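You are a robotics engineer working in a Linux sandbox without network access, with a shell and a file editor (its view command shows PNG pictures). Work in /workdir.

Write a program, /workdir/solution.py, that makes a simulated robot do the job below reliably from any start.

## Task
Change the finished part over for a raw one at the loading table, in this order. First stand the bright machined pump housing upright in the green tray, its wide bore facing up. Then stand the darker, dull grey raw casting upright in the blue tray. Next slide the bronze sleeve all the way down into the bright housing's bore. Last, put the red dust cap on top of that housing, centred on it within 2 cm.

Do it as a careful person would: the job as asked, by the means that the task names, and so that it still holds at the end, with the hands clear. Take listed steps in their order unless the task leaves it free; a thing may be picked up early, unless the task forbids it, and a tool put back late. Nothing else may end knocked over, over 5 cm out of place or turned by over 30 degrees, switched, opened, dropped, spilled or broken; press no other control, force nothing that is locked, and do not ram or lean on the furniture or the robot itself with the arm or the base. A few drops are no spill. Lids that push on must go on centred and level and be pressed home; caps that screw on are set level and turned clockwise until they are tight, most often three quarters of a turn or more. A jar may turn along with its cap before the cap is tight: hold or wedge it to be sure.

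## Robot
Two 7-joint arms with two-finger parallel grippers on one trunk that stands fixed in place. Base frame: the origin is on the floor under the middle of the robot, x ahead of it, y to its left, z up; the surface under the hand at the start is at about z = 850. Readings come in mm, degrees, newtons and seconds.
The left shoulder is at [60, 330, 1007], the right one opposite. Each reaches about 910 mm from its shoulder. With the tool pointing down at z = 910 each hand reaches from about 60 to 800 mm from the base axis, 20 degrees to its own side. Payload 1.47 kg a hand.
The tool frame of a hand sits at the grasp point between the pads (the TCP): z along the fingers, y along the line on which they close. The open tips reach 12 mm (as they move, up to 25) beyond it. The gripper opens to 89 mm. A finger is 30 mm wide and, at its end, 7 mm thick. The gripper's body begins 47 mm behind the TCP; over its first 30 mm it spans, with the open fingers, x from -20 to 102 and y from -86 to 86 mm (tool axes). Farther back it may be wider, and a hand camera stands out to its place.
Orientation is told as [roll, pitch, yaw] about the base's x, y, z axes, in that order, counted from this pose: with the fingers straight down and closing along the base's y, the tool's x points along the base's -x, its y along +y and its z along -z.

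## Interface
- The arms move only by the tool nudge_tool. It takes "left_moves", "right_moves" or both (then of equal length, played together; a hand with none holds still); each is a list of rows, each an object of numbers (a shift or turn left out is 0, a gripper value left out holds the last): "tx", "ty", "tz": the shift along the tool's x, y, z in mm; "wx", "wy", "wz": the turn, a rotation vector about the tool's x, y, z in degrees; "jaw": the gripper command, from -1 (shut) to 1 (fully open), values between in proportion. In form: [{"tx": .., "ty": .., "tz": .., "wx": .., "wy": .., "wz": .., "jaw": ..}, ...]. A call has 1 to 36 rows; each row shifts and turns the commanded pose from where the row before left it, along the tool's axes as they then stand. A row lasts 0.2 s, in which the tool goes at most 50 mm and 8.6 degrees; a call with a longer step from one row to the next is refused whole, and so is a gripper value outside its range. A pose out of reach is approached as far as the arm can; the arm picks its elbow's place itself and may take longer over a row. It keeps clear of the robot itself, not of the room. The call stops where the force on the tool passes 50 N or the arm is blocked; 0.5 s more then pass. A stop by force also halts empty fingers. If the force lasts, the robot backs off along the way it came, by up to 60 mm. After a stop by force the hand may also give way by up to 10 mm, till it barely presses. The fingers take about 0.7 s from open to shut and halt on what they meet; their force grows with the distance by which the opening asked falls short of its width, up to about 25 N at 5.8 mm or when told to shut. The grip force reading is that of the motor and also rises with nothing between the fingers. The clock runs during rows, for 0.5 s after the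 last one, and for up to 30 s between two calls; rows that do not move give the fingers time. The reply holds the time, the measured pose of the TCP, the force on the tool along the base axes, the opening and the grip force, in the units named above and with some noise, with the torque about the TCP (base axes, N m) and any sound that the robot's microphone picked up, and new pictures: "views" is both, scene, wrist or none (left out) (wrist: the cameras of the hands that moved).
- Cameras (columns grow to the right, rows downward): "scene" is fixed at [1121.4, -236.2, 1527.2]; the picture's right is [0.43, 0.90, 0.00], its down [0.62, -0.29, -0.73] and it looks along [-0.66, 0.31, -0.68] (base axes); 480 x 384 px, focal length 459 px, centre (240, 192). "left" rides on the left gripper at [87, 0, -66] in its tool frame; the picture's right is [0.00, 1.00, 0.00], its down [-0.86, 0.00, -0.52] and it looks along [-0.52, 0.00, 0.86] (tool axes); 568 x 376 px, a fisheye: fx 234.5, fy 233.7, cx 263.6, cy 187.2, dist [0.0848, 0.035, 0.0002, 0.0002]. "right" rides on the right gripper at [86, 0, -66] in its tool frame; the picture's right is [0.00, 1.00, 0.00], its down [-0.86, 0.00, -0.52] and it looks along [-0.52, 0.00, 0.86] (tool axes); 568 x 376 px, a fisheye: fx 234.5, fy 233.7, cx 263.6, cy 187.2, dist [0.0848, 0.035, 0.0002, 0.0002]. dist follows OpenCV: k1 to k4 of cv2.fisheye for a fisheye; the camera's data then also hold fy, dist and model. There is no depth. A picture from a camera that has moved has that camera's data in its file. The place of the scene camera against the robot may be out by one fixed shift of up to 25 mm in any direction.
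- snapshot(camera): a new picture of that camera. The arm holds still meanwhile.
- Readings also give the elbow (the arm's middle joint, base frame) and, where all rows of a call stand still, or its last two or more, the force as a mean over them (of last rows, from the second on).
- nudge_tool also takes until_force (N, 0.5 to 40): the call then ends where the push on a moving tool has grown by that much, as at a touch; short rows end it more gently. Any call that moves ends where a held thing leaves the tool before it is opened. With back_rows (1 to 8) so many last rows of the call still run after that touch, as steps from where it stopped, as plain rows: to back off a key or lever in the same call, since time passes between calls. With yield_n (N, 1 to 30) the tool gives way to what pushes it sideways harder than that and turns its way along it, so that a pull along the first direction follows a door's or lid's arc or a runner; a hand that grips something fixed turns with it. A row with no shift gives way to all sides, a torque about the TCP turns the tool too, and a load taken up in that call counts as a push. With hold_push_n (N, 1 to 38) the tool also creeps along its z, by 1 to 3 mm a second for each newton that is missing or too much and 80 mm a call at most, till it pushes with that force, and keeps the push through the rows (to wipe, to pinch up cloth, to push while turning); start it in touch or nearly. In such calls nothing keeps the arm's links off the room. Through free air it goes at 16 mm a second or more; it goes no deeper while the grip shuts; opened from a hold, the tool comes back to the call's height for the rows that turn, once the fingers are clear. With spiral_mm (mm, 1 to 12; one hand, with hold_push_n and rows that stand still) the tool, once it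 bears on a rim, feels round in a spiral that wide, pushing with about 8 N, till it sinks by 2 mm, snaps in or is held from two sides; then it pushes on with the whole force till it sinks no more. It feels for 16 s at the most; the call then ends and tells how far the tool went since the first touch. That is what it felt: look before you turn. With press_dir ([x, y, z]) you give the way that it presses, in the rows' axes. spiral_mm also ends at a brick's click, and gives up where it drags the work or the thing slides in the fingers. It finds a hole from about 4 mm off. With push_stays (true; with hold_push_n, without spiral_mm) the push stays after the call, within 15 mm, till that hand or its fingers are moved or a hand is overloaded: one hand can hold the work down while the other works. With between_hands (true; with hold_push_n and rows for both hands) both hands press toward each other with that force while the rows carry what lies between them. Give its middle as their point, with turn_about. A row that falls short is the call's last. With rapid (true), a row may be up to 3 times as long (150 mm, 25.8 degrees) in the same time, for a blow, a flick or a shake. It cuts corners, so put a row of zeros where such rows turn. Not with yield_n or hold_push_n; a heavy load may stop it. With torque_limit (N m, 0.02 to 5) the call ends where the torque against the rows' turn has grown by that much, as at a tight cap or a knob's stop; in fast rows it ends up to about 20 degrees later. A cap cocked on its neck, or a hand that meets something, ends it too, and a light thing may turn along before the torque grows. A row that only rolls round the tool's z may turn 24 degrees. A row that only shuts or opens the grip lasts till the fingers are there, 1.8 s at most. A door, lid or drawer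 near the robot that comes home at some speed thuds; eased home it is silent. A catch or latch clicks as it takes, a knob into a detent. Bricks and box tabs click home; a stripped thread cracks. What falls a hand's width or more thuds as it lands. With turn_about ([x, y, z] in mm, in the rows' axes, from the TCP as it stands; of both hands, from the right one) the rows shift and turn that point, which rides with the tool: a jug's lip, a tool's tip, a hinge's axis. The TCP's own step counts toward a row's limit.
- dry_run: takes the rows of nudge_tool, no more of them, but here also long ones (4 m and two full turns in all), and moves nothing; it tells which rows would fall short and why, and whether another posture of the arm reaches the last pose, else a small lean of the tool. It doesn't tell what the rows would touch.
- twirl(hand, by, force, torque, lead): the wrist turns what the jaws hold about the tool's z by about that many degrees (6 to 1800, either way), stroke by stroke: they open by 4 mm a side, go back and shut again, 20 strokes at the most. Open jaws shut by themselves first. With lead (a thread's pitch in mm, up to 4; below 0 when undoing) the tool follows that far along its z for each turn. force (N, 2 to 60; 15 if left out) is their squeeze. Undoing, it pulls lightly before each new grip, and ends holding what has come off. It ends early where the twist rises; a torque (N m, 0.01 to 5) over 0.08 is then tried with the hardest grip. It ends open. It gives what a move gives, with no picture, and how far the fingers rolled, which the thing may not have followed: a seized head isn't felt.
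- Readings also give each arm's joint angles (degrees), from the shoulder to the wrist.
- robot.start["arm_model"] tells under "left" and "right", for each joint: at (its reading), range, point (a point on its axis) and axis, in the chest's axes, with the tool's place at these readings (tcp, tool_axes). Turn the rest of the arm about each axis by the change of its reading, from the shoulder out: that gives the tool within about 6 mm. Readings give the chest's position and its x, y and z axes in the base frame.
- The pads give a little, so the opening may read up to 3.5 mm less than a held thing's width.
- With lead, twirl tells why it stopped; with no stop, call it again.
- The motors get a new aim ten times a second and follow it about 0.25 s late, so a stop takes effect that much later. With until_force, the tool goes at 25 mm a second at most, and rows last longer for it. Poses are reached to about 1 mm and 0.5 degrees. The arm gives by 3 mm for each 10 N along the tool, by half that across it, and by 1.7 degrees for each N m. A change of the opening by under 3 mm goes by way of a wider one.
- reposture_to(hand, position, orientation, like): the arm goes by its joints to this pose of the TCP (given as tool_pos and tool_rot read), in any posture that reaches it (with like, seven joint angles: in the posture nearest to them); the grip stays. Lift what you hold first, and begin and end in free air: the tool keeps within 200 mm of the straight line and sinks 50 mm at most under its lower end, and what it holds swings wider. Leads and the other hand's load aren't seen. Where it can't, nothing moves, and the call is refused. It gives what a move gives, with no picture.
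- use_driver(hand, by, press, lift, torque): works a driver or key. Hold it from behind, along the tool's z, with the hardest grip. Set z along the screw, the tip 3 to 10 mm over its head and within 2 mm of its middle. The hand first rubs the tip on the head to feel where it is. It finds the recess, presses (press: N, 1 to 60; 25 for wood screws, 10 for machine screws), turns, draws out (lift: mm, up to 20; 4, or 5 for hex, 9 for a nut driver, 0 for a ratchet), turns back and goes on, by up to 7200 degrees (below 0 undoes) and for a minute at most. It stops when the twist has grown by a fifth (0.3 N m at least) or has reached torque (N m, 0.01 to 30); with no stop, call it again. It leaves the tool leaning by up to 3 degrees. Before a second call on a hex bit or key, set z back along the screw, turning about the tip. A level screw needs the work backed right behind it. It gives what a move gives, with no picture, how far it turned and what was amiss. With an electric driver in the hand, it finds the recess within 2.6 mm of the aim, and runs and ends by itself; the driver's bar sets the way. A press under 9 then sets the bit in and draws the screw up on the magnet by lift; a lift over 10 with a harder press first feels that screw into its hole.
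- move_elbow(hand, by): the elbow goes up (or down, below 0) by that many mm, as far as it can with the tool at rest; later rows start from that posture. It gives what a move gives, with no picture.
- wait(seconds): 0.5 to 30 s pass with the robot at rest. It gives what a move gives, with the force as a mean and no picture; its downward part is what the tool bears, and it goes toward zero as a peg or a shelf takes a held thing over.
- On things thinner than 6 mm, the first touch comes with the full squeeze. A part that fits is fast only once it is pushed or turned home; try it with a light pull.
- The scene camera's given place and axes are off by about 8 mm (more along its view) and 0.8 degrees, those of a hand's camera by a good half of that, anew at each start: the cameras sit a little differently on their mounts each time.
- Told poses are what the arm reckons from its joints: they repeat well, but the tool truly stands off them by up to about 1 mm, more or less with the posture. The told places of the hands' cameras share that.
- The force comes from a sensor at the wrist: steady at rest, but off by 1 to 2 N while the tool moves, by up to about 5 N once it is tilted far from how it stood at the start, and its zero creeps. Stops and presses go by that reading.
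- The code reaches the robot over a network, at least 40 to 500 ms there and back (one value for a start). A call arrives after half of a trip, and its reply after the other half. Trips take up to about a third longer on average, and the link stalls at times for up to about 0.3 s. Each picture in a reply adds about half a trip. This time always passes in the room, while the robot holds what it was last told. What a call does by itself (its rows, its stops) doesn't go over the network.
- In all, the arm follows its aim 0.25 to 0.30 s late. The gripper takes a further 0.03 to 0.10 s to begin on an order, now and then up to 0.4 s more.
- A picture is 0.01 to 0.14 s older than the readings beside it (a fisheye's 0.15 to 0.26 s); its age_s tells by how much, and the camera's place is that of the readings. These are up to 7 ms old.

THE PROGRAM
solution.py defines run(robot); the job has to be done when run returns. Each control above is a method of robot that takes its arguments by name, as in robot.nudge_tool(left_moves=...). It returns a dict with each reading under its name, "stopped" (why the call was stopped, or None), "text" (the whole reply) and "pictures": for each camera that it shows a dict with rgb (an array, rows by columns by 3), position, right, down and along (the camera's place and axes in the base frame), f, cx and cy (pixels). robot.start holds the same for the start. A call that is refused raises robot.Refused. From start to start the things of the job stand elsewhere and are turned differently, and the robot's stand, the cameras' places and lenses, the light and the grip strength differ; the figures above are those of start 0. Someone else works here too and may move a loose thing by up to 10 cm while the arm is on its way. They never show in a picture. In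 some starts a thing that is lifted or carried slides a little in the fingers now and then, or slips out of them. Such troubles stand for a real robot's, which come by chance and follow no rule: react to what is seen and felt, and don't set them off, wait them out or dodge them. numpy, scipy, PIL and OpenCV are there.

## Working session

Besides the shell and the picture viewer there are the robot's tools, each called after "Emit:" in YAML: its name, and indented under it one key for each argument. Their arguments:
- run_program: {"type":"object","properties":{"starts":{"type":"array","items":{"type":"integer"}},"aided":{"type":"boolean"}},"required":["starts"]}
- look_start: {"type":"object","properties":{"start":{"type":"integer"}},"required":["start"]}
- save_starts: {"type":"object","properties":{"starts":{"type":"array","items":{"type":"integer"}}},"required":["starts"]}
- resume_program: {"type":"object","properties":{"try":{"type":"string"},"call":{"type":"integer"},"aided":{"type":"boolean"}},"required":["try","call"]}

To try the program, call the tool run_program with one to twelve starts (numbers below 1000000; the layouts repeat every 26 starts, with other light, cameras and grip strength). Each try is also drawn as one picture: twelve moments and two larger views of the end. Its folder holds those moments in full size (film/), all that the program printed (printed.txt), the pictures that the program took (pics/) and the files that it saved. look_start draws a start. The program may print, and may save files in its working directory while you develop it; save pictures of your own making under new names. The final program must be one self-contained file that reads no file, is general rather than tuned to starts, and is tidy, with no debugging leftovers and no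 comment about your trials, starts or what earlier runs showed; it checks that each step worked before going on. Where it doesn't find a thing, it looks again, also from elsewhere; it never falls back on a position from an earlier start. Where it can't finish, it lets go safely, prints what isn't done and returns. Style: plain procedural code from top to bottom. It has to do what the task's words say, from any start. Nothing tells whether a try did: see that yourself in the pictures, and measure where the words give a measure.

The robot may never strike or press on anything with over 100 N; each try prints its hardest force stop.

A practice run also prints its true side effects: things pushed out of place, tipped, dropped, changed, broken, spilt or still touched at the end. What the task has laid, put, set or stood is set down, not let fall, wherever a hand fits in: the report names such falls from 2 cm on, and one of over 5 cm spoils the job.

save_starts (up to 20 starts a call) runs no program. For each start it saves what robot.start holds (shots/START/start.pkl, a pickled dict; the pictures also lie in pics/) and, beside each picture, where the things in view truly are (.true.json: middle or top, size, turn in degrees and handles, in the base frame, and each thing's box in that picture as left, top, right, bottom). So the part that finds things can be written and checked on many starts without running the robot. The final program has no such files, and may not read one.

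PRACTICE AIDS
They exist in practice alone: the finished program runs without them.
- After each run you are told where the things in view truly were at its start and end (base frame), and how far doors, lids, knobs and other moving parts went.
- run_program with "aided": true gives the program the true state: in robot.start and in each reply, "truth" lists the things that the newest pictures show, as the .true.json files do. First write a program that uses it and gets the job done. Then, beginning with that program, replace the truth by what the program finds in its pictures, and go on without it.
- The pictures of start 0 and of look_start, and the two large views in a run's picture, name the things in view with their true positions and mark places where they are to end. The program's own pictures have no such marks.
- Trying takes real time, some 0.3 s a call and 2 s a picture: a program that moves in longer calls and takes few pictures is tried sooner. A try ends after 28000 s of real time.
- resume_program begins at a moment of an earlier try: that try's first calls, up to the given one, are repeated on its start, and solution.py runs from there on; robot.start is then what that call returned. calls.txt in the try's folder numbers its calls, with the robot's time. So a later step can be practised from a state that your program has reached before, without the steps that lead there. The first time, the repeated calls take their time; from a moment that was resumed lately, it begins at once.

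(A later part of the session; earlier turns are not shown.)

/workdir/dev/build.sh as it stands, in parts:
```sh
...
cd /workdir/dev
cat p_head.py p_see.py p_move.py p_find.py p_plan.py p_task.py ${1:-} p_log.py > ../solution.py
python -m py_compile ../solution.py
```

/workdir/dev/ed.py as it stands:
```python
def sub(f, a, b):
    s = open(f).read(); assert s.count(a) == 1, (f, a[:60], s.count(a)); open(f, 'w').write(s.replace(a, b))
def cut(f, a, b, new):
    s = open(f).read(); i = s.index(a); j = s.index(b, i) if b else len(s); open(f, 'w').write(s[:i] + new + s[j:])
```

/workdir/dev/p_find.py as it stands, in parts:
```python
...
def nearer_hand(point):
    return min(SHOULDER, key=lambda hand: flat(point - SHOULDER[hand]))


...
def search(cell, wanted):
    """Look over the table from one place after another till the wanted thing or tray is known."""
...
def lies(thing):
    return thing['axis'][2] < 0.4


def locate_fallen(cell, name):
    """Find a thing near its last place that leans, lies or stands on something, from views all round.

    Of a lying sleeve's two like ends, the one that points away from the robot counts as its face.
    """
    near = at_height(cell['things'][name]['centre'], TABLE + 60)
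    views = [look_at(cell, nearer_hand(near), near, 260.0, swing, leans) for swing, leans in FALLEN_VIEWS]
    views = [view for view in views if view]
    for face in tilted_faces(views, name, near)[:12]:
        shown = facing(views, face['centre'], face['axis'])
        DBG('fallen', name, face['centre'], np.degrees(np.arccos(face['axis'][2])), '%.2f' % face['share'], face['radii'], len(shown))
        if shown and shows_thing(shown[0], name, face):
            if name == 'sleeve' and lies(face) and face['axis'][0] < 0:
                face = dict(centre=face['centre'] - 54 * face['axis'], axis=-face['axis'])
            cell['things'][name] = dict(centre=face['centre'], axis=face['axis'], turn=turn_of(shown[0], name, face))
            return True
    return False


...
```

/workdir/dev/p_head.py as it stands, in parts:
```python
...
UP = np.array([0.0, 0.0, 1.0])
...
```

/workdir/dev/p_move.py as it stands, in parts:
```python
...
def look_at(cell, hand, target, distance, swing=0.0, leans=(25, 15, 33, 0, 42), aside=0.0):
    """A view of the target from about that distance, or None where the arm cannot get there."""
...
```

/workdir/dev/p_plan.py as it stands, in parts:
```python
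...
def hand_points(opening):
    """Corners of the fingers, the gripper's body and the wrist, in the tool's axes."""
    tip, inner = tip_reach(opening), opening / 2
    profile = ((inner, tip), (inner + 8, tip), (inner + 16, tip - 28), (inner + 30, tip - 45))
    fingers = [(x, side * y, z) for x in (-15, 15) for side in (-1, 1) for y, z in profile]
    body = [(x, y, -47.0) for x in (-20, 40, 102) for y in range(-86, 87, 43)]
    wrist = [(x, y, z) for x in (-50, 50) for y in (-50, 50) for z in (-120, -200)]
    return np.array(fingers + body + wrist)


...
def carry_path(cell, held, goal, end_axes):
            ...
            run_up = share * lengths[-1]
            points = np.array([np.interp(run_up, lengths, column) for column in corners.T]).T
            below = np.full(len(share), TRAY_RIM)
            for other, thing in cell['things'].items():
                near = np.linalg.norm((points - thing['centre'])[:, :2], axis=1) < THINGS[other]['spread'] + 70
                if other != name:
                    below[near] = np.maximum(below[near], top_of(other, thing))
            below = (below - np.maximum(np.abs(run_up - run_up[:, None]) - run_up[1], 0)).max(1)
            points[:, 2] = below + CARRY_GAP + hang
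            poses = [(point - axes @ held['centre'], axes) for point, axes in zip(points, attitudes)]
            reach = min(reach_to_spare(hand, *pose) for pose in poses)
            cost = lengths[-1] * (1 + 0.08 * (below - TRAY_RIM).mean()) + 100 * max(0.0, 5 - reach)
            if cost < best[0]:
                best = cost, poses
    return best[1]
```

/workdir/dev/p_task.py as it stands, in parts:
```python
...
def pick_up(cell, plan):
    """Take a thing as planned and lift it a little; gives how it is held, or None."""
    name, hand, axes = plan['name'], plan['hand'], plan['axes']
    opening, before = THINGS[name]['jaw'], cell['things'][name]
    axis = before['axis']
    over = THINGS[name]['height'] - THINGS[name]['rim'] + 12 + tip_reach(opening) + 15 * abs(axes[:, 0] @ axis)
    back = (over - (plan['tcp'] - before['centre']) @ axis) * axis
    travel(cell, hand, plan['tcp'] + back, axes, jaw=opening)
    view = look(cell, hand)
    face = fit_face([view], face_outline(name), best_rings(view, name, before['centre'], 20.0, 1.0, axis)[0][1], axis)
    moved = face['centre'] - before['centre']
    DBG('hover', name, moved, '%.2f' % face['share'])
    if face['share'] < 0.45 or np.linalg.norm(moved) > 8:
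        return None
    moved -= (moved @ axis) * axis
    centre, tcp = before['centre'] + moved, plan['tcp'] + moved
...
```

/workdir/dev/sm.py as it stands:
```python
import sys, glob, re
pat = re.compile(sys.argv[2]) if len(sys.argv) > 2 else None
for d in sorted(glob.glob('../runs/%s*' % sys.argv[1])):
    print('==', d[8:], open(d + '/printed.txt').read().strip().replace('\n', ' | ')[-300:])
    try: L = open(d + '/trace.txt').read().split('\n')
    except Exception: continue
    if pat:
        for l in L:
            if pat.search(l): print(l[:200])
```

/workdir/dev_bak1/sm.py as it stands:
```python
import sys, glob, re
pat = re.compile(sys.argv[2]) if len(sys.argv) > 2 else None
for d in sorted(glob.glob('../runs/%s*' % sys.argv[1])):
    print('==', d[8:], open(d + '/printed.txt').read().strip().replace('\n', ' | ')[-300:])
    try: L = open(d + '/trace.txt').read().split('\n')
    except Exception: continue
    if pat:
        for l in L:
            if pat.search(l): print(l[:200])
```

Emit:
run_program:
  starts: [1,2,3,5,7,13,14,15]
  aided: true

```text
start 1: the program ran to its end; ended at 793 s after 280 calls; force stops 0; side effects: none; picture: runs/023_start1/film.png
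truly, at the start (base frame, mm): machined pump housing middle [542.0, -186.0, 898.0], turned -90.0 degrees; green parts tray top [629.0, 110.0, 854.0], turned -90.0 degrees; raw casting middle [556.0, 179.0, 898.0], turned -90.0 degrees; blue parts tray top [585.0, -225.0, 854.0], turned -90.0 degrees; bronze sleeve middle [345.0, -179.0, 877.0], turned 98.0 degrees; dust cap middle [386.0, 206.0, 866.0], turned 82.0 degrees; parts tray middle [585.0, -225.0, 867.0], turned -90.0 degrees; parts tray middle [629.0, 110.0, 867.0], turned -90.0 degrees; sponge middle [380.0, 400.0, 866.0]; left table drawer middle [432.0, 190.0, 726.0], slid to 0.0 (shut 0.0, open 320.0)
truly, at the end (base frame, mm): machined pump housing middle [629.0, 57.0, 898.0], turned -177.0 degrees; raw casting middle [554.0, -225.0, 898.0], turned -38.0 degrees; blue parts tray top [585.0, -225.0, 854.0], turned -90.0 degrees; bronze sleeve middle [429.0, 34.0, 887.0], turned 92.0 degrees; No 1 housing's bore top [630.0, 55.0, 888.0], turned 177.0 degrees; dust cap middle [386.0, 206.0, 866.0], turned 82.0 degrees; chip brush middle [400.0, 550.0, 859.0], turned -90.0 degrees; sponge middle [380.0, 400.0, 866.0]; tool holder middle [330.0, -905.0, 937.0], turned -90.0 degrees; right table drawer middle [432.0, -460.0, 726.0], slid to 0.0 (shut 0.0, open 320.0); tool holder middle [470.0, -905.0, 945.0], turned -90.0 degrees; pin gauge middle [664.0, -626.0, 893.0], turned -90.0 degrees; hex key middle [649.0, -500.0, 852.0], turned -78.0 degrees; tool holder rack middle [435.0, -905.0, 881.0], turned 0.0 degrees; pin gauge middle [664.0, -658.0, 893.0], turned -90.0 degrees
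truly, parts that move: left table drawer slides from 0 (shut) to 320 (open) mm: 0 at the start, 0 to 0 on the way, 0 at the end; right table drawer slides from 0 (shut) to 320 (open) mm: 0 at the start, 0 to 0 on the way, 0 at the end
solution.py:398: RuntimeWarning: invalid value encountered in divide
  misses = (rays @ cone * rays).sum(1) / np.linalg.norm(rays @ cone, axis=1)
Not done: the sleeve in the bore; the cap on the housing

start 2: the program ran to its end; ended at 621 s after 256 calls; force stops 0; side effects: none; picture: runs/023_start2/film.png
truly, at the start (base frame, mm): machined pump housing middle [494.0, -236.0, 898.0], turned -90.0 degrees; green parts tray top [580.0, 60.0, 854.0], turned -90.0 degrees; raw casting middle [507.0, 129.0, 898.0], turned -90.0 degrees; blue parts tray top [537.0, -275.0, 854.0], turned -90.0 degrees; bronze sleeve middle [324.0, -320.0, 877.0], turned 18.0 degrees; dust cap middle [340.0, -38.0, 866.0], turned 18.0 degrees; parts tray middle [537.0, -275.0, 867.0], turned -90.0 degrees; parts tray middle [580.0, 60.0, 867.0], turned -90.0 degrees; right table drawer middle [432.0, -460.0, 726.0], slid to 0.0 (shut 0.0, open 320.0); hex key middle [600.0, -550.0, 852.0], turned -78.0 degrees
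truly, at the end (base frame, mm): machined pump housing middle [609.0, 8.0, 898.0], turned -115.0 degrees; green parts tray top [580.0, 60.0, 854.0], turned -90.0 degrees; raw casting middle [504.0, -231.0, 898.0], turned -127.0 degrees; blue parts tray top [536.0, -267.0, 854.0], turned -90.0 degrees; bronze sleeve middle [612.0, 7.0, 917.0], turned 44.0 degrees; No 1 housing's bore top [612.0, 7.0, 888.0], turned -121.0 degrees; dust cap middle [612.0, 7.0, 960.0], turned 24.0 degrees; chip brush middle [400.0, 550.0, 859.0], turned -90.0 degrees; sponge middle [380.0, 400.0, 866.0]; tool holder middle [330.0, -905.0, 937.0], turned -90.0 degrees; hex key middle [600.0, -550.0, 852.0], turned -78.0 degrees; right table drawer middle [432.0, -460.0, 726.0], slid to 0.0 (shut 0.0, open 320.0); tool holder rack middle [435.0, -905.0, 881.0], turned 0.0 degrees; pin gauge block middle [615.0, -740.0, 865.0], turned -90.0 degrees
truly, parts that move: right table drawer slides from 0 (shut) to 320 (open) mm: 0 at the start, 0 to 0 on the way, 0 at the end; left table drawer slides from 0 (shut) to 320 (open) mm: 0 at the start, 0 to 0 on the way, 0 at the end
solution.py:398: RuntimeWarning: invalid value encountered in divide
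  misses = (rays @ cone * rays).sum(1) / np.linalg.norm(rays @ cone, axis=1)
Done.

start 3: the program ran to its end; ended at 816 s after 283 calls; force stops 2, the hardest at 55 N; side effects: dust cap on the floor; picture: runs/023_start3/film.png
truly, at the start (base frame, mm): machined pump housing middle [562.0, -186.0, 898.0], turned -90.0 degrees; green parts tray top [649.0, 110.0, 854.0], turned -90.0 degrees; raw casting middle [576.0, 179.0, 898.0], turned -90.0 degrees; blue parts tray top [605.0, -225.0, 854.0], turned -90.0 degrees; bronze sleeve middle [424.0, -141.0, 877.0], turned -90.0 degrees; dust cap middle [437.0, 143.0, 866.0], turned 165.0 degrees; parts tray middle [649.0, 110.0, 867.0], turned -90.0 degrees; parts tray middle [605.0, -225.0, 867.0], turned -90.0 degrees; sponge middle [480.0, 400.0, 866.0]
truly, at the end (base frame, mm): machined pump housing middle [655.0, 54.0, 898.0], turned -64.0 degrees; raw casting middle [572.0, -191.0, 898.0], turned -122.0 degrees; blue parts tray top [605.0, -225.0, 854.0], turned -90.0 degrees; bronze sleeve middle [443.0, -25.0, 887.0], turned 117.0 degrees; No 1 housing's bore top [657.0, 56.0, 888.0], turned -70.0 degrees; dust cap middle [-122.0, 348.0, 16.0], turned -12.0 degrees; chip brush middle [500.0, 550.0, 859.0], turned -90.0 degrees; sponge middle [480.0, 400.0, 866.0]
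truly, parts that move: right table drawer slides from 0 (shut) to 320 (open) mm: 0 at the start, 0 to 0 on the way, 0 at the end; left table drawer slides from 0 (shut) to 320 (open) mm: 0 at the start, 0 to 0 on the way, -0 at the end
solution.py:398: RuntimeWarning: invalid value encountered in divide
  misses = (rays @ cone * rays).sum(1) / np.linalg.norm(rays @ cone, axis=1)
left arm: stopped in row 30 (left hand): the force on the tool passed its limit at 55 N (the readings are from after the stop); the commanded pose is now the measured one
Not done: the sleeve in the bore; the cap on the housing

start 5: the program ran to its end; ended at 461 s after 191 calls; force stops 0; side effects: none; picture: runs/023_start5/film.png
truly, at the start (base frame, mm): machined pump housing middle [544.0, 0.0, 898.0], turned -90.0 degrees; green parts tray top [630.0, 296.0, 854.0], turned -90.0 degrees; raw casting middle [557.0, 365.0, 898.0], turned -90.0 degrees; blue parts tray top [587.0, -39.0, 854.0], turned -90.0 degrees; bronze sleeve middle [391.0, 62.0, 877.0], turned -6.0 degrees; dust cap middle [383.0, 286.0, 866.0], turned -159.0 degrees; parts tray middle [587.0, -39.0, 867.0], turned -90.0 degrees; sponge middle [430.0, 450.0, 866.0]
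truly, at the end (base frame, mm): machined pump housing middle [674.0, 244.0, 898.0], turned -128.0 degrees; green parts tray top [630.0, 296.0, 854.0], turned -90.0 degrees; raw casting middle [554.0, -56.0, 898.0], turned -100.0 degrees; blue parts tray top [586.0, -21.0, 854.0], turned -89.0 degrees; bronze sleeve middle [677.0, 243.0, 917.0], turned -7.0 degrees; No 1 housing's bore top [677.0, 243.0, 888.0], turned -134.0 degrees; dust cap middle [678.0, 242.0, 960.0], turned -177.0 degrees; chip brush middle [450.0, 600.0, 859.0], turned -90.0 degrees; sponge middle [430.0, 450.0, 866.0]; tool holder middle [380.0, -855.0, 937.0], turned -90.0 degrees; tool holder rack middle [485.0, -855.0, 881.0], turned 0.0 degrees; pin gauge middle [665.0, -568.0, 893.0], turned -90.0 degrees; pin gauge middle [665.0, -536.0, 893.0], turned -90.0 degrees; pin gauge middle [665.0, -504.0, 893.0], turned -90.0 degrees; pin gauge middle [665.0, -472.0, 893.0], turned -90.0 degrees
truly, parts that move: left table drawer slides from 0 (shut) to 320 (open) mm: 0 at the start, 0 to 0 on the way, 0 at the end
solution.py:398: RuntimeWarning: invalid value encountered in divide
  misses = (rays @ cone * rays).sum(1) / np.linalg.norm(rays @ cone, axis=1)
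Done.

start 7: the program ran to its end; ended at 863 s after 297 calls; force stops 0; side effects: none; picture: runs/023_start7/film.png
truly, at the start (base frame, mm): machined pump housing middle [494.0, -128.0, 898.0], turned -90.0 degrees; green parts tray top [580.0, 168.0, 854.0], turned -90.0 degrees; raw casting middle [507.0, 237.0, 898.0], turned -90.0 degrees; bronze sleeve middle [332.0, -134.0, 877.0], turned -21.0 degrees; dust cap middle [335.0, 117.0, 866.0], turned 74.0 degrees; sponge middle [380.0, 350.0, 866.0]; parts tray middle [537.0, -167.0, 867.0], turned -90.0 degrees; parts tray middle [580.0, 168.0, 867.0], turned -90.0 degrees; left table drawer middle [432.0, 140.0, 726.0], slid to 0.0 (shut 0.0, open 320.0); chip brush middle [400.0, 500.0, 859.0], turned -90.0 degrees
truly, at the end (base frame, mm): machined pump housing middle [627.0, 115.0, 898.0], turned -76.0 degrees; green parts tray top [580.0, 167.0, 854.0], turned -90.0 degrees; raw casting middle [503.0, -132.0, 898.0], turned -106.0 degrees; blue parts tray top [537.0, -167.0, 854.0], turned -90.0 degrees; bronze sleeve middle [366.0, 140.0, 887.0], turned -96.0 degrees; No 1 housing's bore top [629.0, 117.0, 888.0], turned -82.0 degrees; dust cap middle [288.0, 107.0, 866.0], turned 63.0 degrees; chip brush middle [400.0, 500.0, 859.0], turned -90.0 degrees; sponge middle [380.0, 350.0, 866.0]; pin gauge middle [615.0, -568.0, 893.0], turned -90.0 degrees; pin gauge middle [615.0, -600.0, 893.0], turned -90.0 degrees; pin gauge middle [615.0, -632.0, 893.0], turned -90.0 degrees; pin gauge middle [615.0, -664.0, 893.0], turned -90.0 degrees; pin gauge middle [615.0, -696.0, 893.0], turned -90.0 degrees; hex key middle [600.0, -442.0, 852.0], turned -78.0 degrees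; pin gauge block middle [615.0, -632.0, 865.0], turned -90.0 degrees
truly, parts that move: left table drawer slides from 0 (shut) to 320 (open) mm: 0 at the start, 0 to 0 on the way, 0 at the end
solution.py:398: RuntimeWarning: invalid value encountered in divide
  misses = (rays @ cone * rays).sum(1) / np.linalg.norm(rays @ cone, axis=1)
Not done: the sleeve in the bore; the cap on the housing

start 13: the program ran to its end; ended at 472 s after 188 calls; force stops 0; side effects: none; picture: runs/023_start13/film.png
truly, at the start (base frame, mm): machined pump housing middle [594.0, -282.0, 898.0], turned -90.0 degrees; green parts tray top [680.0, 14.0, 854.0], turned -90.0 degrees; raw casting middle [607.0, 83.0, 898.0], turned -90.0 degrees; bronze sleeve middle [414.0, -192.0, 877.0], turned 17.0 degrees; No 1 housing's bore top [597.0, -281.0, 888.0], turned -96.0 degrees; dust cap middle [451.0, 80.0, 866.0], turned -23.0 degrees; parts tray middle [680.0, 14.0, 867.0], turned -90.0 degrees; parts tray middle [637.0, -321.0, 867.0], turned -90.0 degrees; sponge middle [480.0, 350.0, 866.0]; left table drawer middle [532.0, 140.0, 726.0], slid to 0.0 (shut 0.0, open 320.0)
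truly, at the end (base frame, mm): machined pump housing middle [619.0, -58.0, 898.0], turned 1.0 degrees; green parts tray top [680.0, 14.0, 854.0], turned -90.0 degrees; raw casting middle [607.0, -355.0, 898.0], turned -95.0 degrees; blue parts tray top [637.0, -322.0, 854.0], turned -90.0 degrees; bronze sleeve middle [618.0, -55.0, 917.0], turned -38.0 degrees; No 1 housing's bore top [618.0, -55.0, 888.0], turned -5.0 degrees; dust cap middle [618.0, -55.0, 960.0], turned -22.0 degrees; chip brush middle [500.0, 500.0, 859.0], turned -90.0 degrees; sponge middle [480.0, 350.0, 866.0]
truly, parts that move: left table drawer slides from 0 (shut) to 320 (open) mm: 0 at the start, 0 to 0 on the way, 0 at the end; right table drawer slides from 0 (shut) to 320 (open) mm: 0 at the start, 0 to 0 on the way, 0 at the end
solution.py:398: RuntimeWarning: invalid value encountered in divide
  misses = (rays @ cone * rays).sum(1) / np.linalg.norm(rays @ cone, axis=1)
Done.

start 14: the program ran to its end; ended at 427 s after 181 calls; force stops 0; side effects: none; picture: runs/023_start14/film.png
truly, at the start (base frame, mm): machined pump housing middle [494.0, -101.0, 898.0], turned -90.0 degrees; green parts tray top [580.0, 195.0, 854.0], turned -90.0 degrees; raw casting middle [507.0, 264.0, 898.0], turned -90.0 degrees; blue parts tray top [537.0, -140.0, 854.0], turned -90.0 degrees; bronze sleeve middle [327.0, 2.0, 877.0], turned 25.0 degrees; dust cap middle [362.0, 221.0, 866.0], turned 119.0 degrees; parts tray middle [537.0, -140.0, 867.0], turned -90.0 degrees; sponge middle [380.0, 350.0, 866.0]; parts tray middle [580.0, 195.0, 867.0], turned -90.0 degrees; left table drawer middle [432.0, 140.0, 726.0], slid to 0.0 (shut 0.0, open 320.0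); chip brush middle [400.0, 500.0, 859.0], turned -90.0 degrees
truly, at the end (base frame, mm): machined pump housing middle [628.0, 138.0, 898.0], turned -88.0 degrees; green parts tray top [580.0, 195.0, 854.0], turned -90.0 degrees; raw casting middle [503.0, -124.0, 898.0], turned -97.0 degrees; blue parts tray top [537.0, -140.0, 854.0], turned -90.0 degrees; bronze sleeve middle [631.0, 139.0, 917.0], turned -123.0 degrees; No 1 housing's bore top [631.0, 139.0, 888.0], turned -94.0 degrees; dust cap middle [630.0, 140.0, 960.0], turned 116.0 degrees; chip brush middle [400.0, 500.0, 859.0], turned -90.0 degrees; sponge middle [380.0, 350.0, 866.0]; pin gauge middle [615.0, -573.0, 893.0], turned -90.0 degrees; pin gauge middle [615.0, -541.0, 893.0], turned -90.0 degrees; pin gauge middle [615.0, -605.0, 893.0], turned -90.0 degrees; pin gauge middle [615.0, -637.0, 893.0], turned -90.0 degrees; pin gauge block middle [615.0, -605.0, 865.0], turned -90.0 degrees; right table drawer middle [432.0, -510.0, 726.0], slid to 0.0 (shut 0.0, open 320.0); hex key middle [600.0, -415.0, 852.0], turned -78.0 degrees
truly, parts that move: left table drawer slides from 0 (shut) to 320 (open) mm: 0 at the start, 0 to 0 on the way, 0 at the end; right table drawer slides from 0 (shut) to 320 (open) mm: 0 at the start, 0 to 0 on the way, 0 at the end
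solution.py:398: RuntimeWarning: invalid value encountered in divide
  misses = (rays @ cone * rays).sum(1) / np.linalg.norm(rays @ cone, axis=1)
Done.

start 15: the program ran to its end; ended at 315 s after 119 calls; force stops 0; side effects: casting tipped; picture: runs/023_start15/film.png
truly, at the start (base frame, mm): machined pump housing middle [543.0, -186.0, 898.0], turned -90.0 degrees; green parts tray top [629.0, 110.0, 854.0], turned -90.0 degrees; raw casting middle [556.0, 179.0, 898.0], turned -90.0 degrees; bronze sleeve middle [336.0, -356.0, 877.0], turned -82.0 degrees; dust cap middle [419.0, 265.0, 866.0], turned -166.0 degrees; parts tray middle [629.0, 110.0, 867.0], turned -90.0 degrees; sponge middle [380.0, 400.0, 866.0]; left table drawer middle [432.0, 190.0, 726.0], slid to 0.0 (shut 0.0, open 320.0); parts tray middle [586.0, -225.0, 867.0], turned -90.0 degrees
truly, at the end (base frame, mm): machined pump housing middle [630.0, 59.0, 898.0], turned 172.0 degrees; green parts tray top [629.0, 110.0, 854.0], turned -90.0 degrees; raw casting middle [423.0, 187.0, 904.0], turned -90.0 degrees; blue parts tray top [586.0, -221.0, 854.0], turned -90.0 degrees; bronze sleeve middle [336.0, -356.0, 877.0], turned -82.0 degrees; No 1 housing's bore top [630.0, 56.0, 888.0], turned 166.0 degrees; dust cap middle [423.0, 296.0, 866.0], turned -160.0 degrees; chip brush middle [400.0, 550.0, 859.0], turned -90.0 degrees; sponge middle [380.0, 400.0, 866.0]; tool holder middle [330.0, -905.0, 937.0], turned -90.0 degrees; tool holder middle [470.0, -905.0, 945.0], turned -90.0 degrees; right table drawer middle [432.0, -460.0, 726.0], slid to 0.0 (shut 0.0, open 320.0); pin gauge middle [664.0, -626.0, 893.0], turned -90.0 degrees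; tool holder rack middle [435.0, -905.0, 881.0], turned 0.0 degrees; hex key middle [649.0, -500.0, 852.0], turned -78.0 degrees; pin gauge middle [664.0, -658.0, 893.0], turned -90.0 degrees
truly, parts that move: left table drawer slides from 0 (shut) to 320 (open) mm: 0 at the start, 0 to 0 on the way, 0 at the end; right table drawer slides from 0 (shut) to 320 (open) mm: 0 at the start, 0 to 0 on the way, 0 at the end
solution.py:398: RuntimeWarning: invalid value encountered in divide
  misses = (rays @ cone * rays).sum(1) / np.linalg.norm(rays @ cone, axis=1)
Not done: the casting in the blue tray; the sleeve in the bore; the cap on the housing
```

```bash
cd /workdir/dev && cat > tr.py <<'E'
import sys, re
# tr.py RUN START from_regex n  -> compact trace
L = open('../runs/%s_start%s/trace.txt' % (sys.argv[1], sys.argv[2])).read().split('\n')
k = [i for i, l in enumerate(L) if re.search(sys.argv[3], l)][0]
skip = re.compile(sys.argv[5]) if len(sys.argv) > 5 else re.compile(r'^\d+ t\d+ (park|travel<look_at|look<)|# notice|# level')
n = 0
for l in L[k:]:
    if skip.search(l) and 'stopped' not in l: continue
    l = re.sub(r' el\d+ J\[[^]]*\]', '', l); l = re.sub(r' M\[[^]]*\]', '', l); l = re.sub(r' +', ' ', l)
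    print(l[:175]); n += 1
    if n >= int(sys.argv[4]): break
E
python tr.py 023 1 'dropped sleeve' 34; echo; python tr.py 023 3 'dropped sleeve' 50
```

```text
 # dropped sleeve [ 484.1 46.4 1002.6] d 7.024991901587242
124 t302 set_jaw<let_go<carry<bring_to_hous l [483.8 46.8 993.5] [-20.1 -0.3 0.1] F[0.1, -0.3, 0.4] op88.9/0 
125 t304 rise<let_go<carry<bring_to_housing l [ 483.6 46.9 1045.1] [-20.1 -0.2 0.1] F[0.3, 0.1, 0.2] op88.9/0 
 TRUE bronze sleeve ([429.0, 34.0, 887.0], 92.0, 90)
 # fallen sleeve [408.3 35.1 880.5] 54.26534693227428 0.21 [32.6 37.2] 4
 # fallen sleeve [408.2 35.1 880.7] 54.31507519641737 0.20 [32.5 37.2] 4
 # fallen sleeve [450. 35.9 883.1] 42.63474805768392 0.19 [32.6 37.1] 4
 # fallen sleeve [450. 35.9 883.1] 42.64342478221944 0.20 [32.7 37.1] 4
 # fallen sleeve [465.9 29. 914.9] 43.54721629250446 0.20 [32.7 36.9] 3
 # fallen sleeve [398.9 32.8 886.4] 25.11935278905117 0.13 [32.7 37. ] 4
 # fallen sleeve [427. 25.8 918.7] 24.860494178628457 0.20 [32.8 36.9] 4
 # fallen sleeve [403.8 35. 890.8] 87.55302453076939 0.22 [32.9 36.9] 2
 # fallen sleeve [410.6 35.8 919.4] 59.41830070352278 0.23 [32.8 36.9] 2
 # fallen sleeve [405.9 36.5 905.3] 60.91937176007019 0.21 [32.7 36.8] 1
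 # fallen sleeve [429. 26.8 952. ] 74.1992061183088 0.10 [32.7 36.9] 2


 # dropped sleeve [485.6 60.9 990.2] d 24.914847801744884
134 t348 set_jaw<let_go<carry<bring_to_hous l [482.5 61.8 981.8] [-10.6 7.8 -0. ] F[0.4, -0.3, 0.4] op88.9/0 
135 t350 rise<let_go<carry<bring_to_housing l [ 482.2 61.2 1032.6] [-10.6 7.8 -0. ] F[0.4, -0.6, 0.6] op88.5/0 
 TRUE bronze sleeve ([443.0, -25.0, 887.0], 117.0, 90)
 # fallen sleeve [466.9 -12.2 886.4] 90.3373987551136 0.52 [32.5 36.8] 2
 # plan sleeve left cost 61 [442.9 -24.7 886.5] [ 27.4 -35.3 0. ] [626.4 183.1 908. ] [-92.6 55. 0. ]
146 t384 travel<pick_up<bring_to_housing<fi l [512.1 1.8 924. ] [ 27.2 -24.5 -2.9] F[0.7, 0.0, -0.2] op88.9/0 stopped in row 30 (left hand): the force on the tool passed its l
147 t385 travel<pick_up<bring_to_housing<fi l [511.5 0.7 956.3] [ 26.3 -26.8 -3.4] F[0.2, -0.8, 0.6] op88.9/0 
 TRUE machined pump housing ([655.0, 54.0, 898.0], -64.0, 0)
 # hover sleeve [-0.6 -0.7 -0.1] 0.91
149 t389 pick_up<bring_to_housing<fit_sleev l [507.1 1.5 932.5] [ 27.1 -29.7 -2. ] F[-0.3, -0.2, 1.7] op88.9/0 stopped in row 8 (left hand): the force on the tool changed by a
150 t391 pick_up<bring_to_housing<fit_sleev l [511.9 -0.3 923.2] [ 27.6 -22. -3.7] F[0.0, 0.5, 1.6] op88.9/0 stopped in row 7 (left hand): the force on the tool passed its lim
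151 t392 set_jaw<let_go<pick_up<bring_to_ho l [510.7 0.3 922.9] [ 27.1 -24.8 -3.8] F[-0.1, -0.7, 1.5] op88.9/0 
152 t394 rise<let_go<pick_up<bring_to_housi l [511. -0.3 983.3] [ 27. -25. -3.8] F[0.3, -0.7, 0.0] op88.9/0 
 TRUE green parts tray ([651.0, 110.0, 854.0], -90.0, None)
 # fallen sleeve [462.6 -15. 885.5] 40.732332828756455 0.16 [32.8 37. ] 4
 # fallen sleeve [462.5 -15.1 885.3] 40.67285057672905 0.16 [32.8 37. ] 4
 # fallen sleeve [473.4 -6.2 913.6] 42.16460172423503 0.15 [32.8 36.9] 4
 # fallen sleeve [434.4 -22. 977.6] 60.044542837504935 0.14 [32.7 37.1] 2
 # fallen sleeve [ 411.1 -26.1 1011. ] 47.584750739487596 0.13 [32.6 37. ] 2
 # fallen sleeve [432.1 -44.4 859.3] 65.94461831986233 0.14 [32.6 37. ] 2
 # fallen sleeve [ 406.8 -16.7 1004.5] 49.69091387416175 0.11 [32.8 37. ] 2
 # fallen sleeve [383. 25.8 978.3] 48.26253115015046 0.06 [32.6 37.1] 2
 # fallen sleeve [443.4 -23.9 988.7] 64.51152973249145 0.12 [32.6 37. ] 2
 # fallen sleeve [454.3 -52.7 969.2] 45.982499535177176 0.08 [32.7 37. ] 3
 # fallen sleeve [355.6 -13.6 932.6] 21.039374533514053 0.11 [32.7 37.1] 4
 # fallen sleeve [470.1 13.9 993.6] 72.26329482485744 0.06 [32.7 37. ] 2
```

```bash
cd /workdir/dev && grep -n -E "TRUE dust|dropped|TRUE (raw|mach)" ../runs/023_start3/trace.txt | cut -c1-120; python tr.py 023 7 'dropped sleeve' 12;  python sm.py 023 'dropped (hous|cast)|# fallen (hous|cast).*(0\.[5-9]. )' | cut -c1-90
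```

```text
4:      TRUE machined pump housing ([562.0, -186.0, 898.0], -90.0, 0)
6:      TRUE raw casting ([576.0, 179.0, 898.0], -90.0, 0)
9:      TRUE dust cap ([437.0, 143.0, 866.0], 165.0, 0)
55:      TRUE machined pump housing ([564.0, -188.0, 912.0], -90.0, 1)
58:   # dropped housing [582.3  -7.1 995. ] d 29.086653301747432
64:      TRUE machined pump housing ([588.0, -6.0, 919.0], -110.0, 25)
91:      TRUE machined pump housing ([590.0, -4.0, 932.0], -111.0, 24)
95:      TRUE machined pump housing ([647.0, 57.0, 950.0], -65.0, 1)
104:      TRUE machined pump housing ([648.0, 56.0, 898.0], -64.0, 0)
129:      TRUE raw casting ([578.0, 180.0, 911.0], -90.0, 1)
132:   # dropped casting [492.2  64.8 995.1] d 18.34051872097868
139:      TRUE raw casting ([467.0, 58.0, 907.0], -91.0, 44)
140:      TRUE dust cap ([-122.0, 348.0, 16.0], -12.0, 0)
163:      TRUE raw casting ([468.0, 57.0, 923.0], -91.0, 44)
167:      TRUE raw casting ([573.0, -190.0, 951.0], -122.0, 1)
176:      TRUE raw casting ([572.0, -191.0, 898.0], -122.0, 0)
209:   # dropped sleeve [485.6  60.9 990.2] d 24.914847801744884
229:      TRUE machined pump housing ([655.0, 54.0, 898.0], -64.0, 0)
 # dropped sleeve [434. 149.1 961.1] d 7.48407216458159
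141 t358 set_jaw<let_go<carry<bring_to_hous l [434. 149.1 949.6] [-140.2 0. 0.1] F[0.3, 0.1, -0.2] op88.8/0 
142 t360 rise<let_go<carry<bring_to_housing l [ 434.4 149.4 1002.7] [-140.2 0. 0.1] F[-0.2, -0.7, -0.5] op88.8/0 
 TRUE bronze sleeve ([366.0, 140.0, 887.0], -96.0, 90)
 TRUE dust cap ([288.0, 107.0, 866.0], 63.0, 0)
 # fallen sleeve [388.8 137.8 888. ] 29.771638463613 0.18 [32.8 36.9] 4
 # fallen sleeve [388.9 137.8 888.2] 29.906293394201434 0.18 [32.8 36.9] 4
 # fallen sleeve [389.8 137.5 889.8] 30.339276877870702 0.18 [32.6 37. ] 4
 # fallen sleeve [405.4 133.7 916.6] 29.758098863747264 0.19 [32.7 36.9] 4
 # fallen sleeve [307. 139. 900.5] 1.3280258971593917 0.16 [32.8 37. ] 4
 # fallen sleeve [315.3 148.8 913.8] 3.2977404735033997 0.14 [32.7 36.9] 4
 # fallen sleeve [315.1 148.8 913.9] 3.758749685312115 0.15 [32.7 36.9] 4
== 023_start1 solution.py:398: RuntimeWarning: invalid value encountered in divide |   mis
   # dropped housing [590.5 -53.9 995.2] d 16.917449096844763
   # fallen housing [581.5 -60.6 973.9] 0.14111859701948012 0.82 [36.8 47.4] 4
   # dropped casting [464.8 -65.9 995.1] d 12.328605273475404
   # fallen casting [464.7 -59.9 973.5] 0.044207643547964956 0.82 [33.8 47.3] 4
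== 023_start13 solution.py:398: RuntimeWarning: invalid value encountered in divide |   mi
   # dropped housing [614.2 -93.9 995. ] d 38.3420106793034
   # fallen housing [615.5 -84.4 959.6] 26.187151610330833 0.82 [37.  47.4] 3
   # dropped casting [ 520.9 -329.9  995. ] d 22.40052997818681
   # fallen casting [ 548.6 -330.8  959. ] 24.290495778497544 0.81 [34.  47.4] 4
== 023_start14 solution.py:398: RuntimeWarning: invalid value encountered in divide |   mi
   # dropped housing [561.6  21.2 995.1] d 15.685394600581816
   # fallen housing [559.5  15.6 972.8] 0.1006857947732571 0.87 [36.8 47.2] 4
   # dropped casting [504.2 -31.9 995. ] d 37.70152165004595
== 023_start15 solution.py:398: RuntimeWarning: invalid value encountered in divide |   mi
   # dropped housing [ 563.5 -110.3  995.1] d 31.06689791429669
   # dropped casting [476.2 139.6 995.1] d 15.070365268382318
   # fallen casting [620.6  70.3 950.5] 1.32484732416998 0.26 [34.2 47.4] 4
   # fallen casting [620.7  70.3 950.6] 1.3259900657655228 0.25 [34.2 47.4] 4
   # fallen casting [620.7  70.4 950.7] 1.2984915707315698 0.27 [34.2 47.4] 4
   # fallen casting [620.9  70.4 950.7] 1.3533743028018799 0.26 [34.2 47.4] 4
   # fallen casting [621.   70.5 950.7] 1.3920514705613078 0.27 [34.1 47.3] 4
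== 023_start2 solution.py:398: RuntimeWarning: invalid value encountered in divide |   mis
   # dropped housing [ 558.5 -103.5  995.1] d 17.516549370125517
   # fallen housing [ 553.2 -116.4  973.3] 0.1863218349959458 0.86 [37.  47.4] 4
   # dropped casting [ 474.8 -148.   995. ] d 20.882979616078146
   # fallen casting [ 502.6 -192.   951.1] 25.158863867189616 0.77 [33.9 47.3] 3
   # fallen casting [ 503.9 -187.8  951.2] 25.21641003221724 0.81 [34.  47.4] 4
   # fallen casting [ 508.3 -184.8  951. ] 25.199171997525436 0.82 [34.  47.4] 4
== 023_start3  = (rays @ cone * rays).sum(1) / np.linalg.norm(rays @ cone, axis=1) | left 
   # dropped housing [582.3  -7.1 995. ] d 29.086653301747432
   # fallen housing [591.1  13.3 959.7] 25.13032995579241 0.84 [36.9 47.6] 3
   # dropped casting [492.2  64.8 995.1] d 18.34051872097868
   # fallen casting [438.6  59.2 940.4] 43.78424914097446 0.77 [33.8 47.2] 3
== 023_start5 solution.py:398: RuntimeWarning: invalid value encountered in divide |   mis
   # dropped housing [590.1  81.5 995.1] d 24.505400282376655
   # fallen housing [602.2  70.9 953.4] 21.20243454076887 0.75 [36.9 47.2] 4
   # dropped casting [518.  137.7 995. ] d 10.732452475411975
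   # fallen casting [513.2 149.1 973.1] 0.00860529627565527 0.73 [33.8 47.2] 4
== 023_start7 solution.py:398: RuntimeWarning: invalid value encountered in divide |   mis
   # dropped housing [594.6  54.8 995. ] d 33.036558981659454
   # fallen housing [588.6  77.8 957.7] 22.323069992189943 0.82 [36.8 47.4] 4
   # dropped casting [468.1  54.3 995.2] d 26.136301092549303
```

View /workdir/runs/023_start3/film.png

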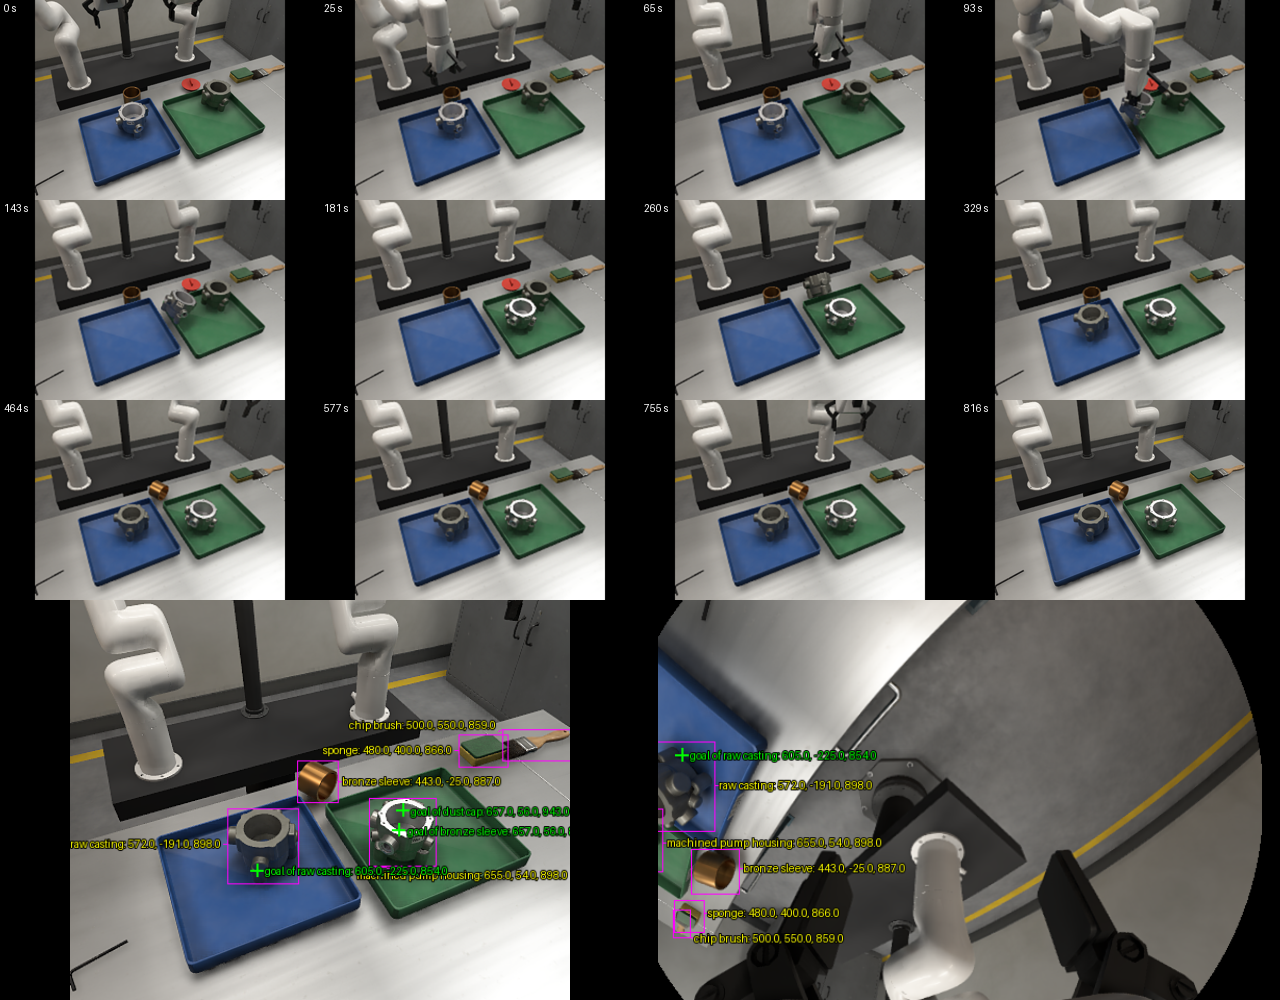

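```bash
cd /workdir/dev && python - <<'E'
from ed import *
sub('p_task.py', "    back = (over - (plan['tcp'] - before['centre']) @ axis) * axis\n", "    back = 80 * UP if lies(before) else (over - (plan['tcp'] - before['centre']) @ axis) * axis\n")
sub('p_plan.py', "for x in (-20, 40, 102) for y in range(-86, 87, 43)]", "for x in range(-20, 103, 20) for y in range(-86, 87, 43)]")
sub('p_see.py', "/ np.linalg.norm(rays @ cone, axis=1)", "/ (np.linalg.norm(rays @ cone, axis=1) + 1e-12)")
cut('p_head.py', 'FALLEN_VIEWS', 'CARRY_GAP', '')
cut('p_find.py', "    views = [look_at(cell, nearer_hand(near)", "    for face in tilted", '''    views = [look_at(cell, nearer_hand(near), near, 260.0, swing, (-20, -10, 0, 15, 30))
             for swing in (140, 85, 30, -30, -85, -140)]
    views = [view for view in views if view]
''')
E
(echo; echo "SEED = 1; WHICH = ('sleeve',)"; cat x_inject.py) > /tmp/x.py; ./build.sh /tmp/x.py
```

```text
(no output)
```

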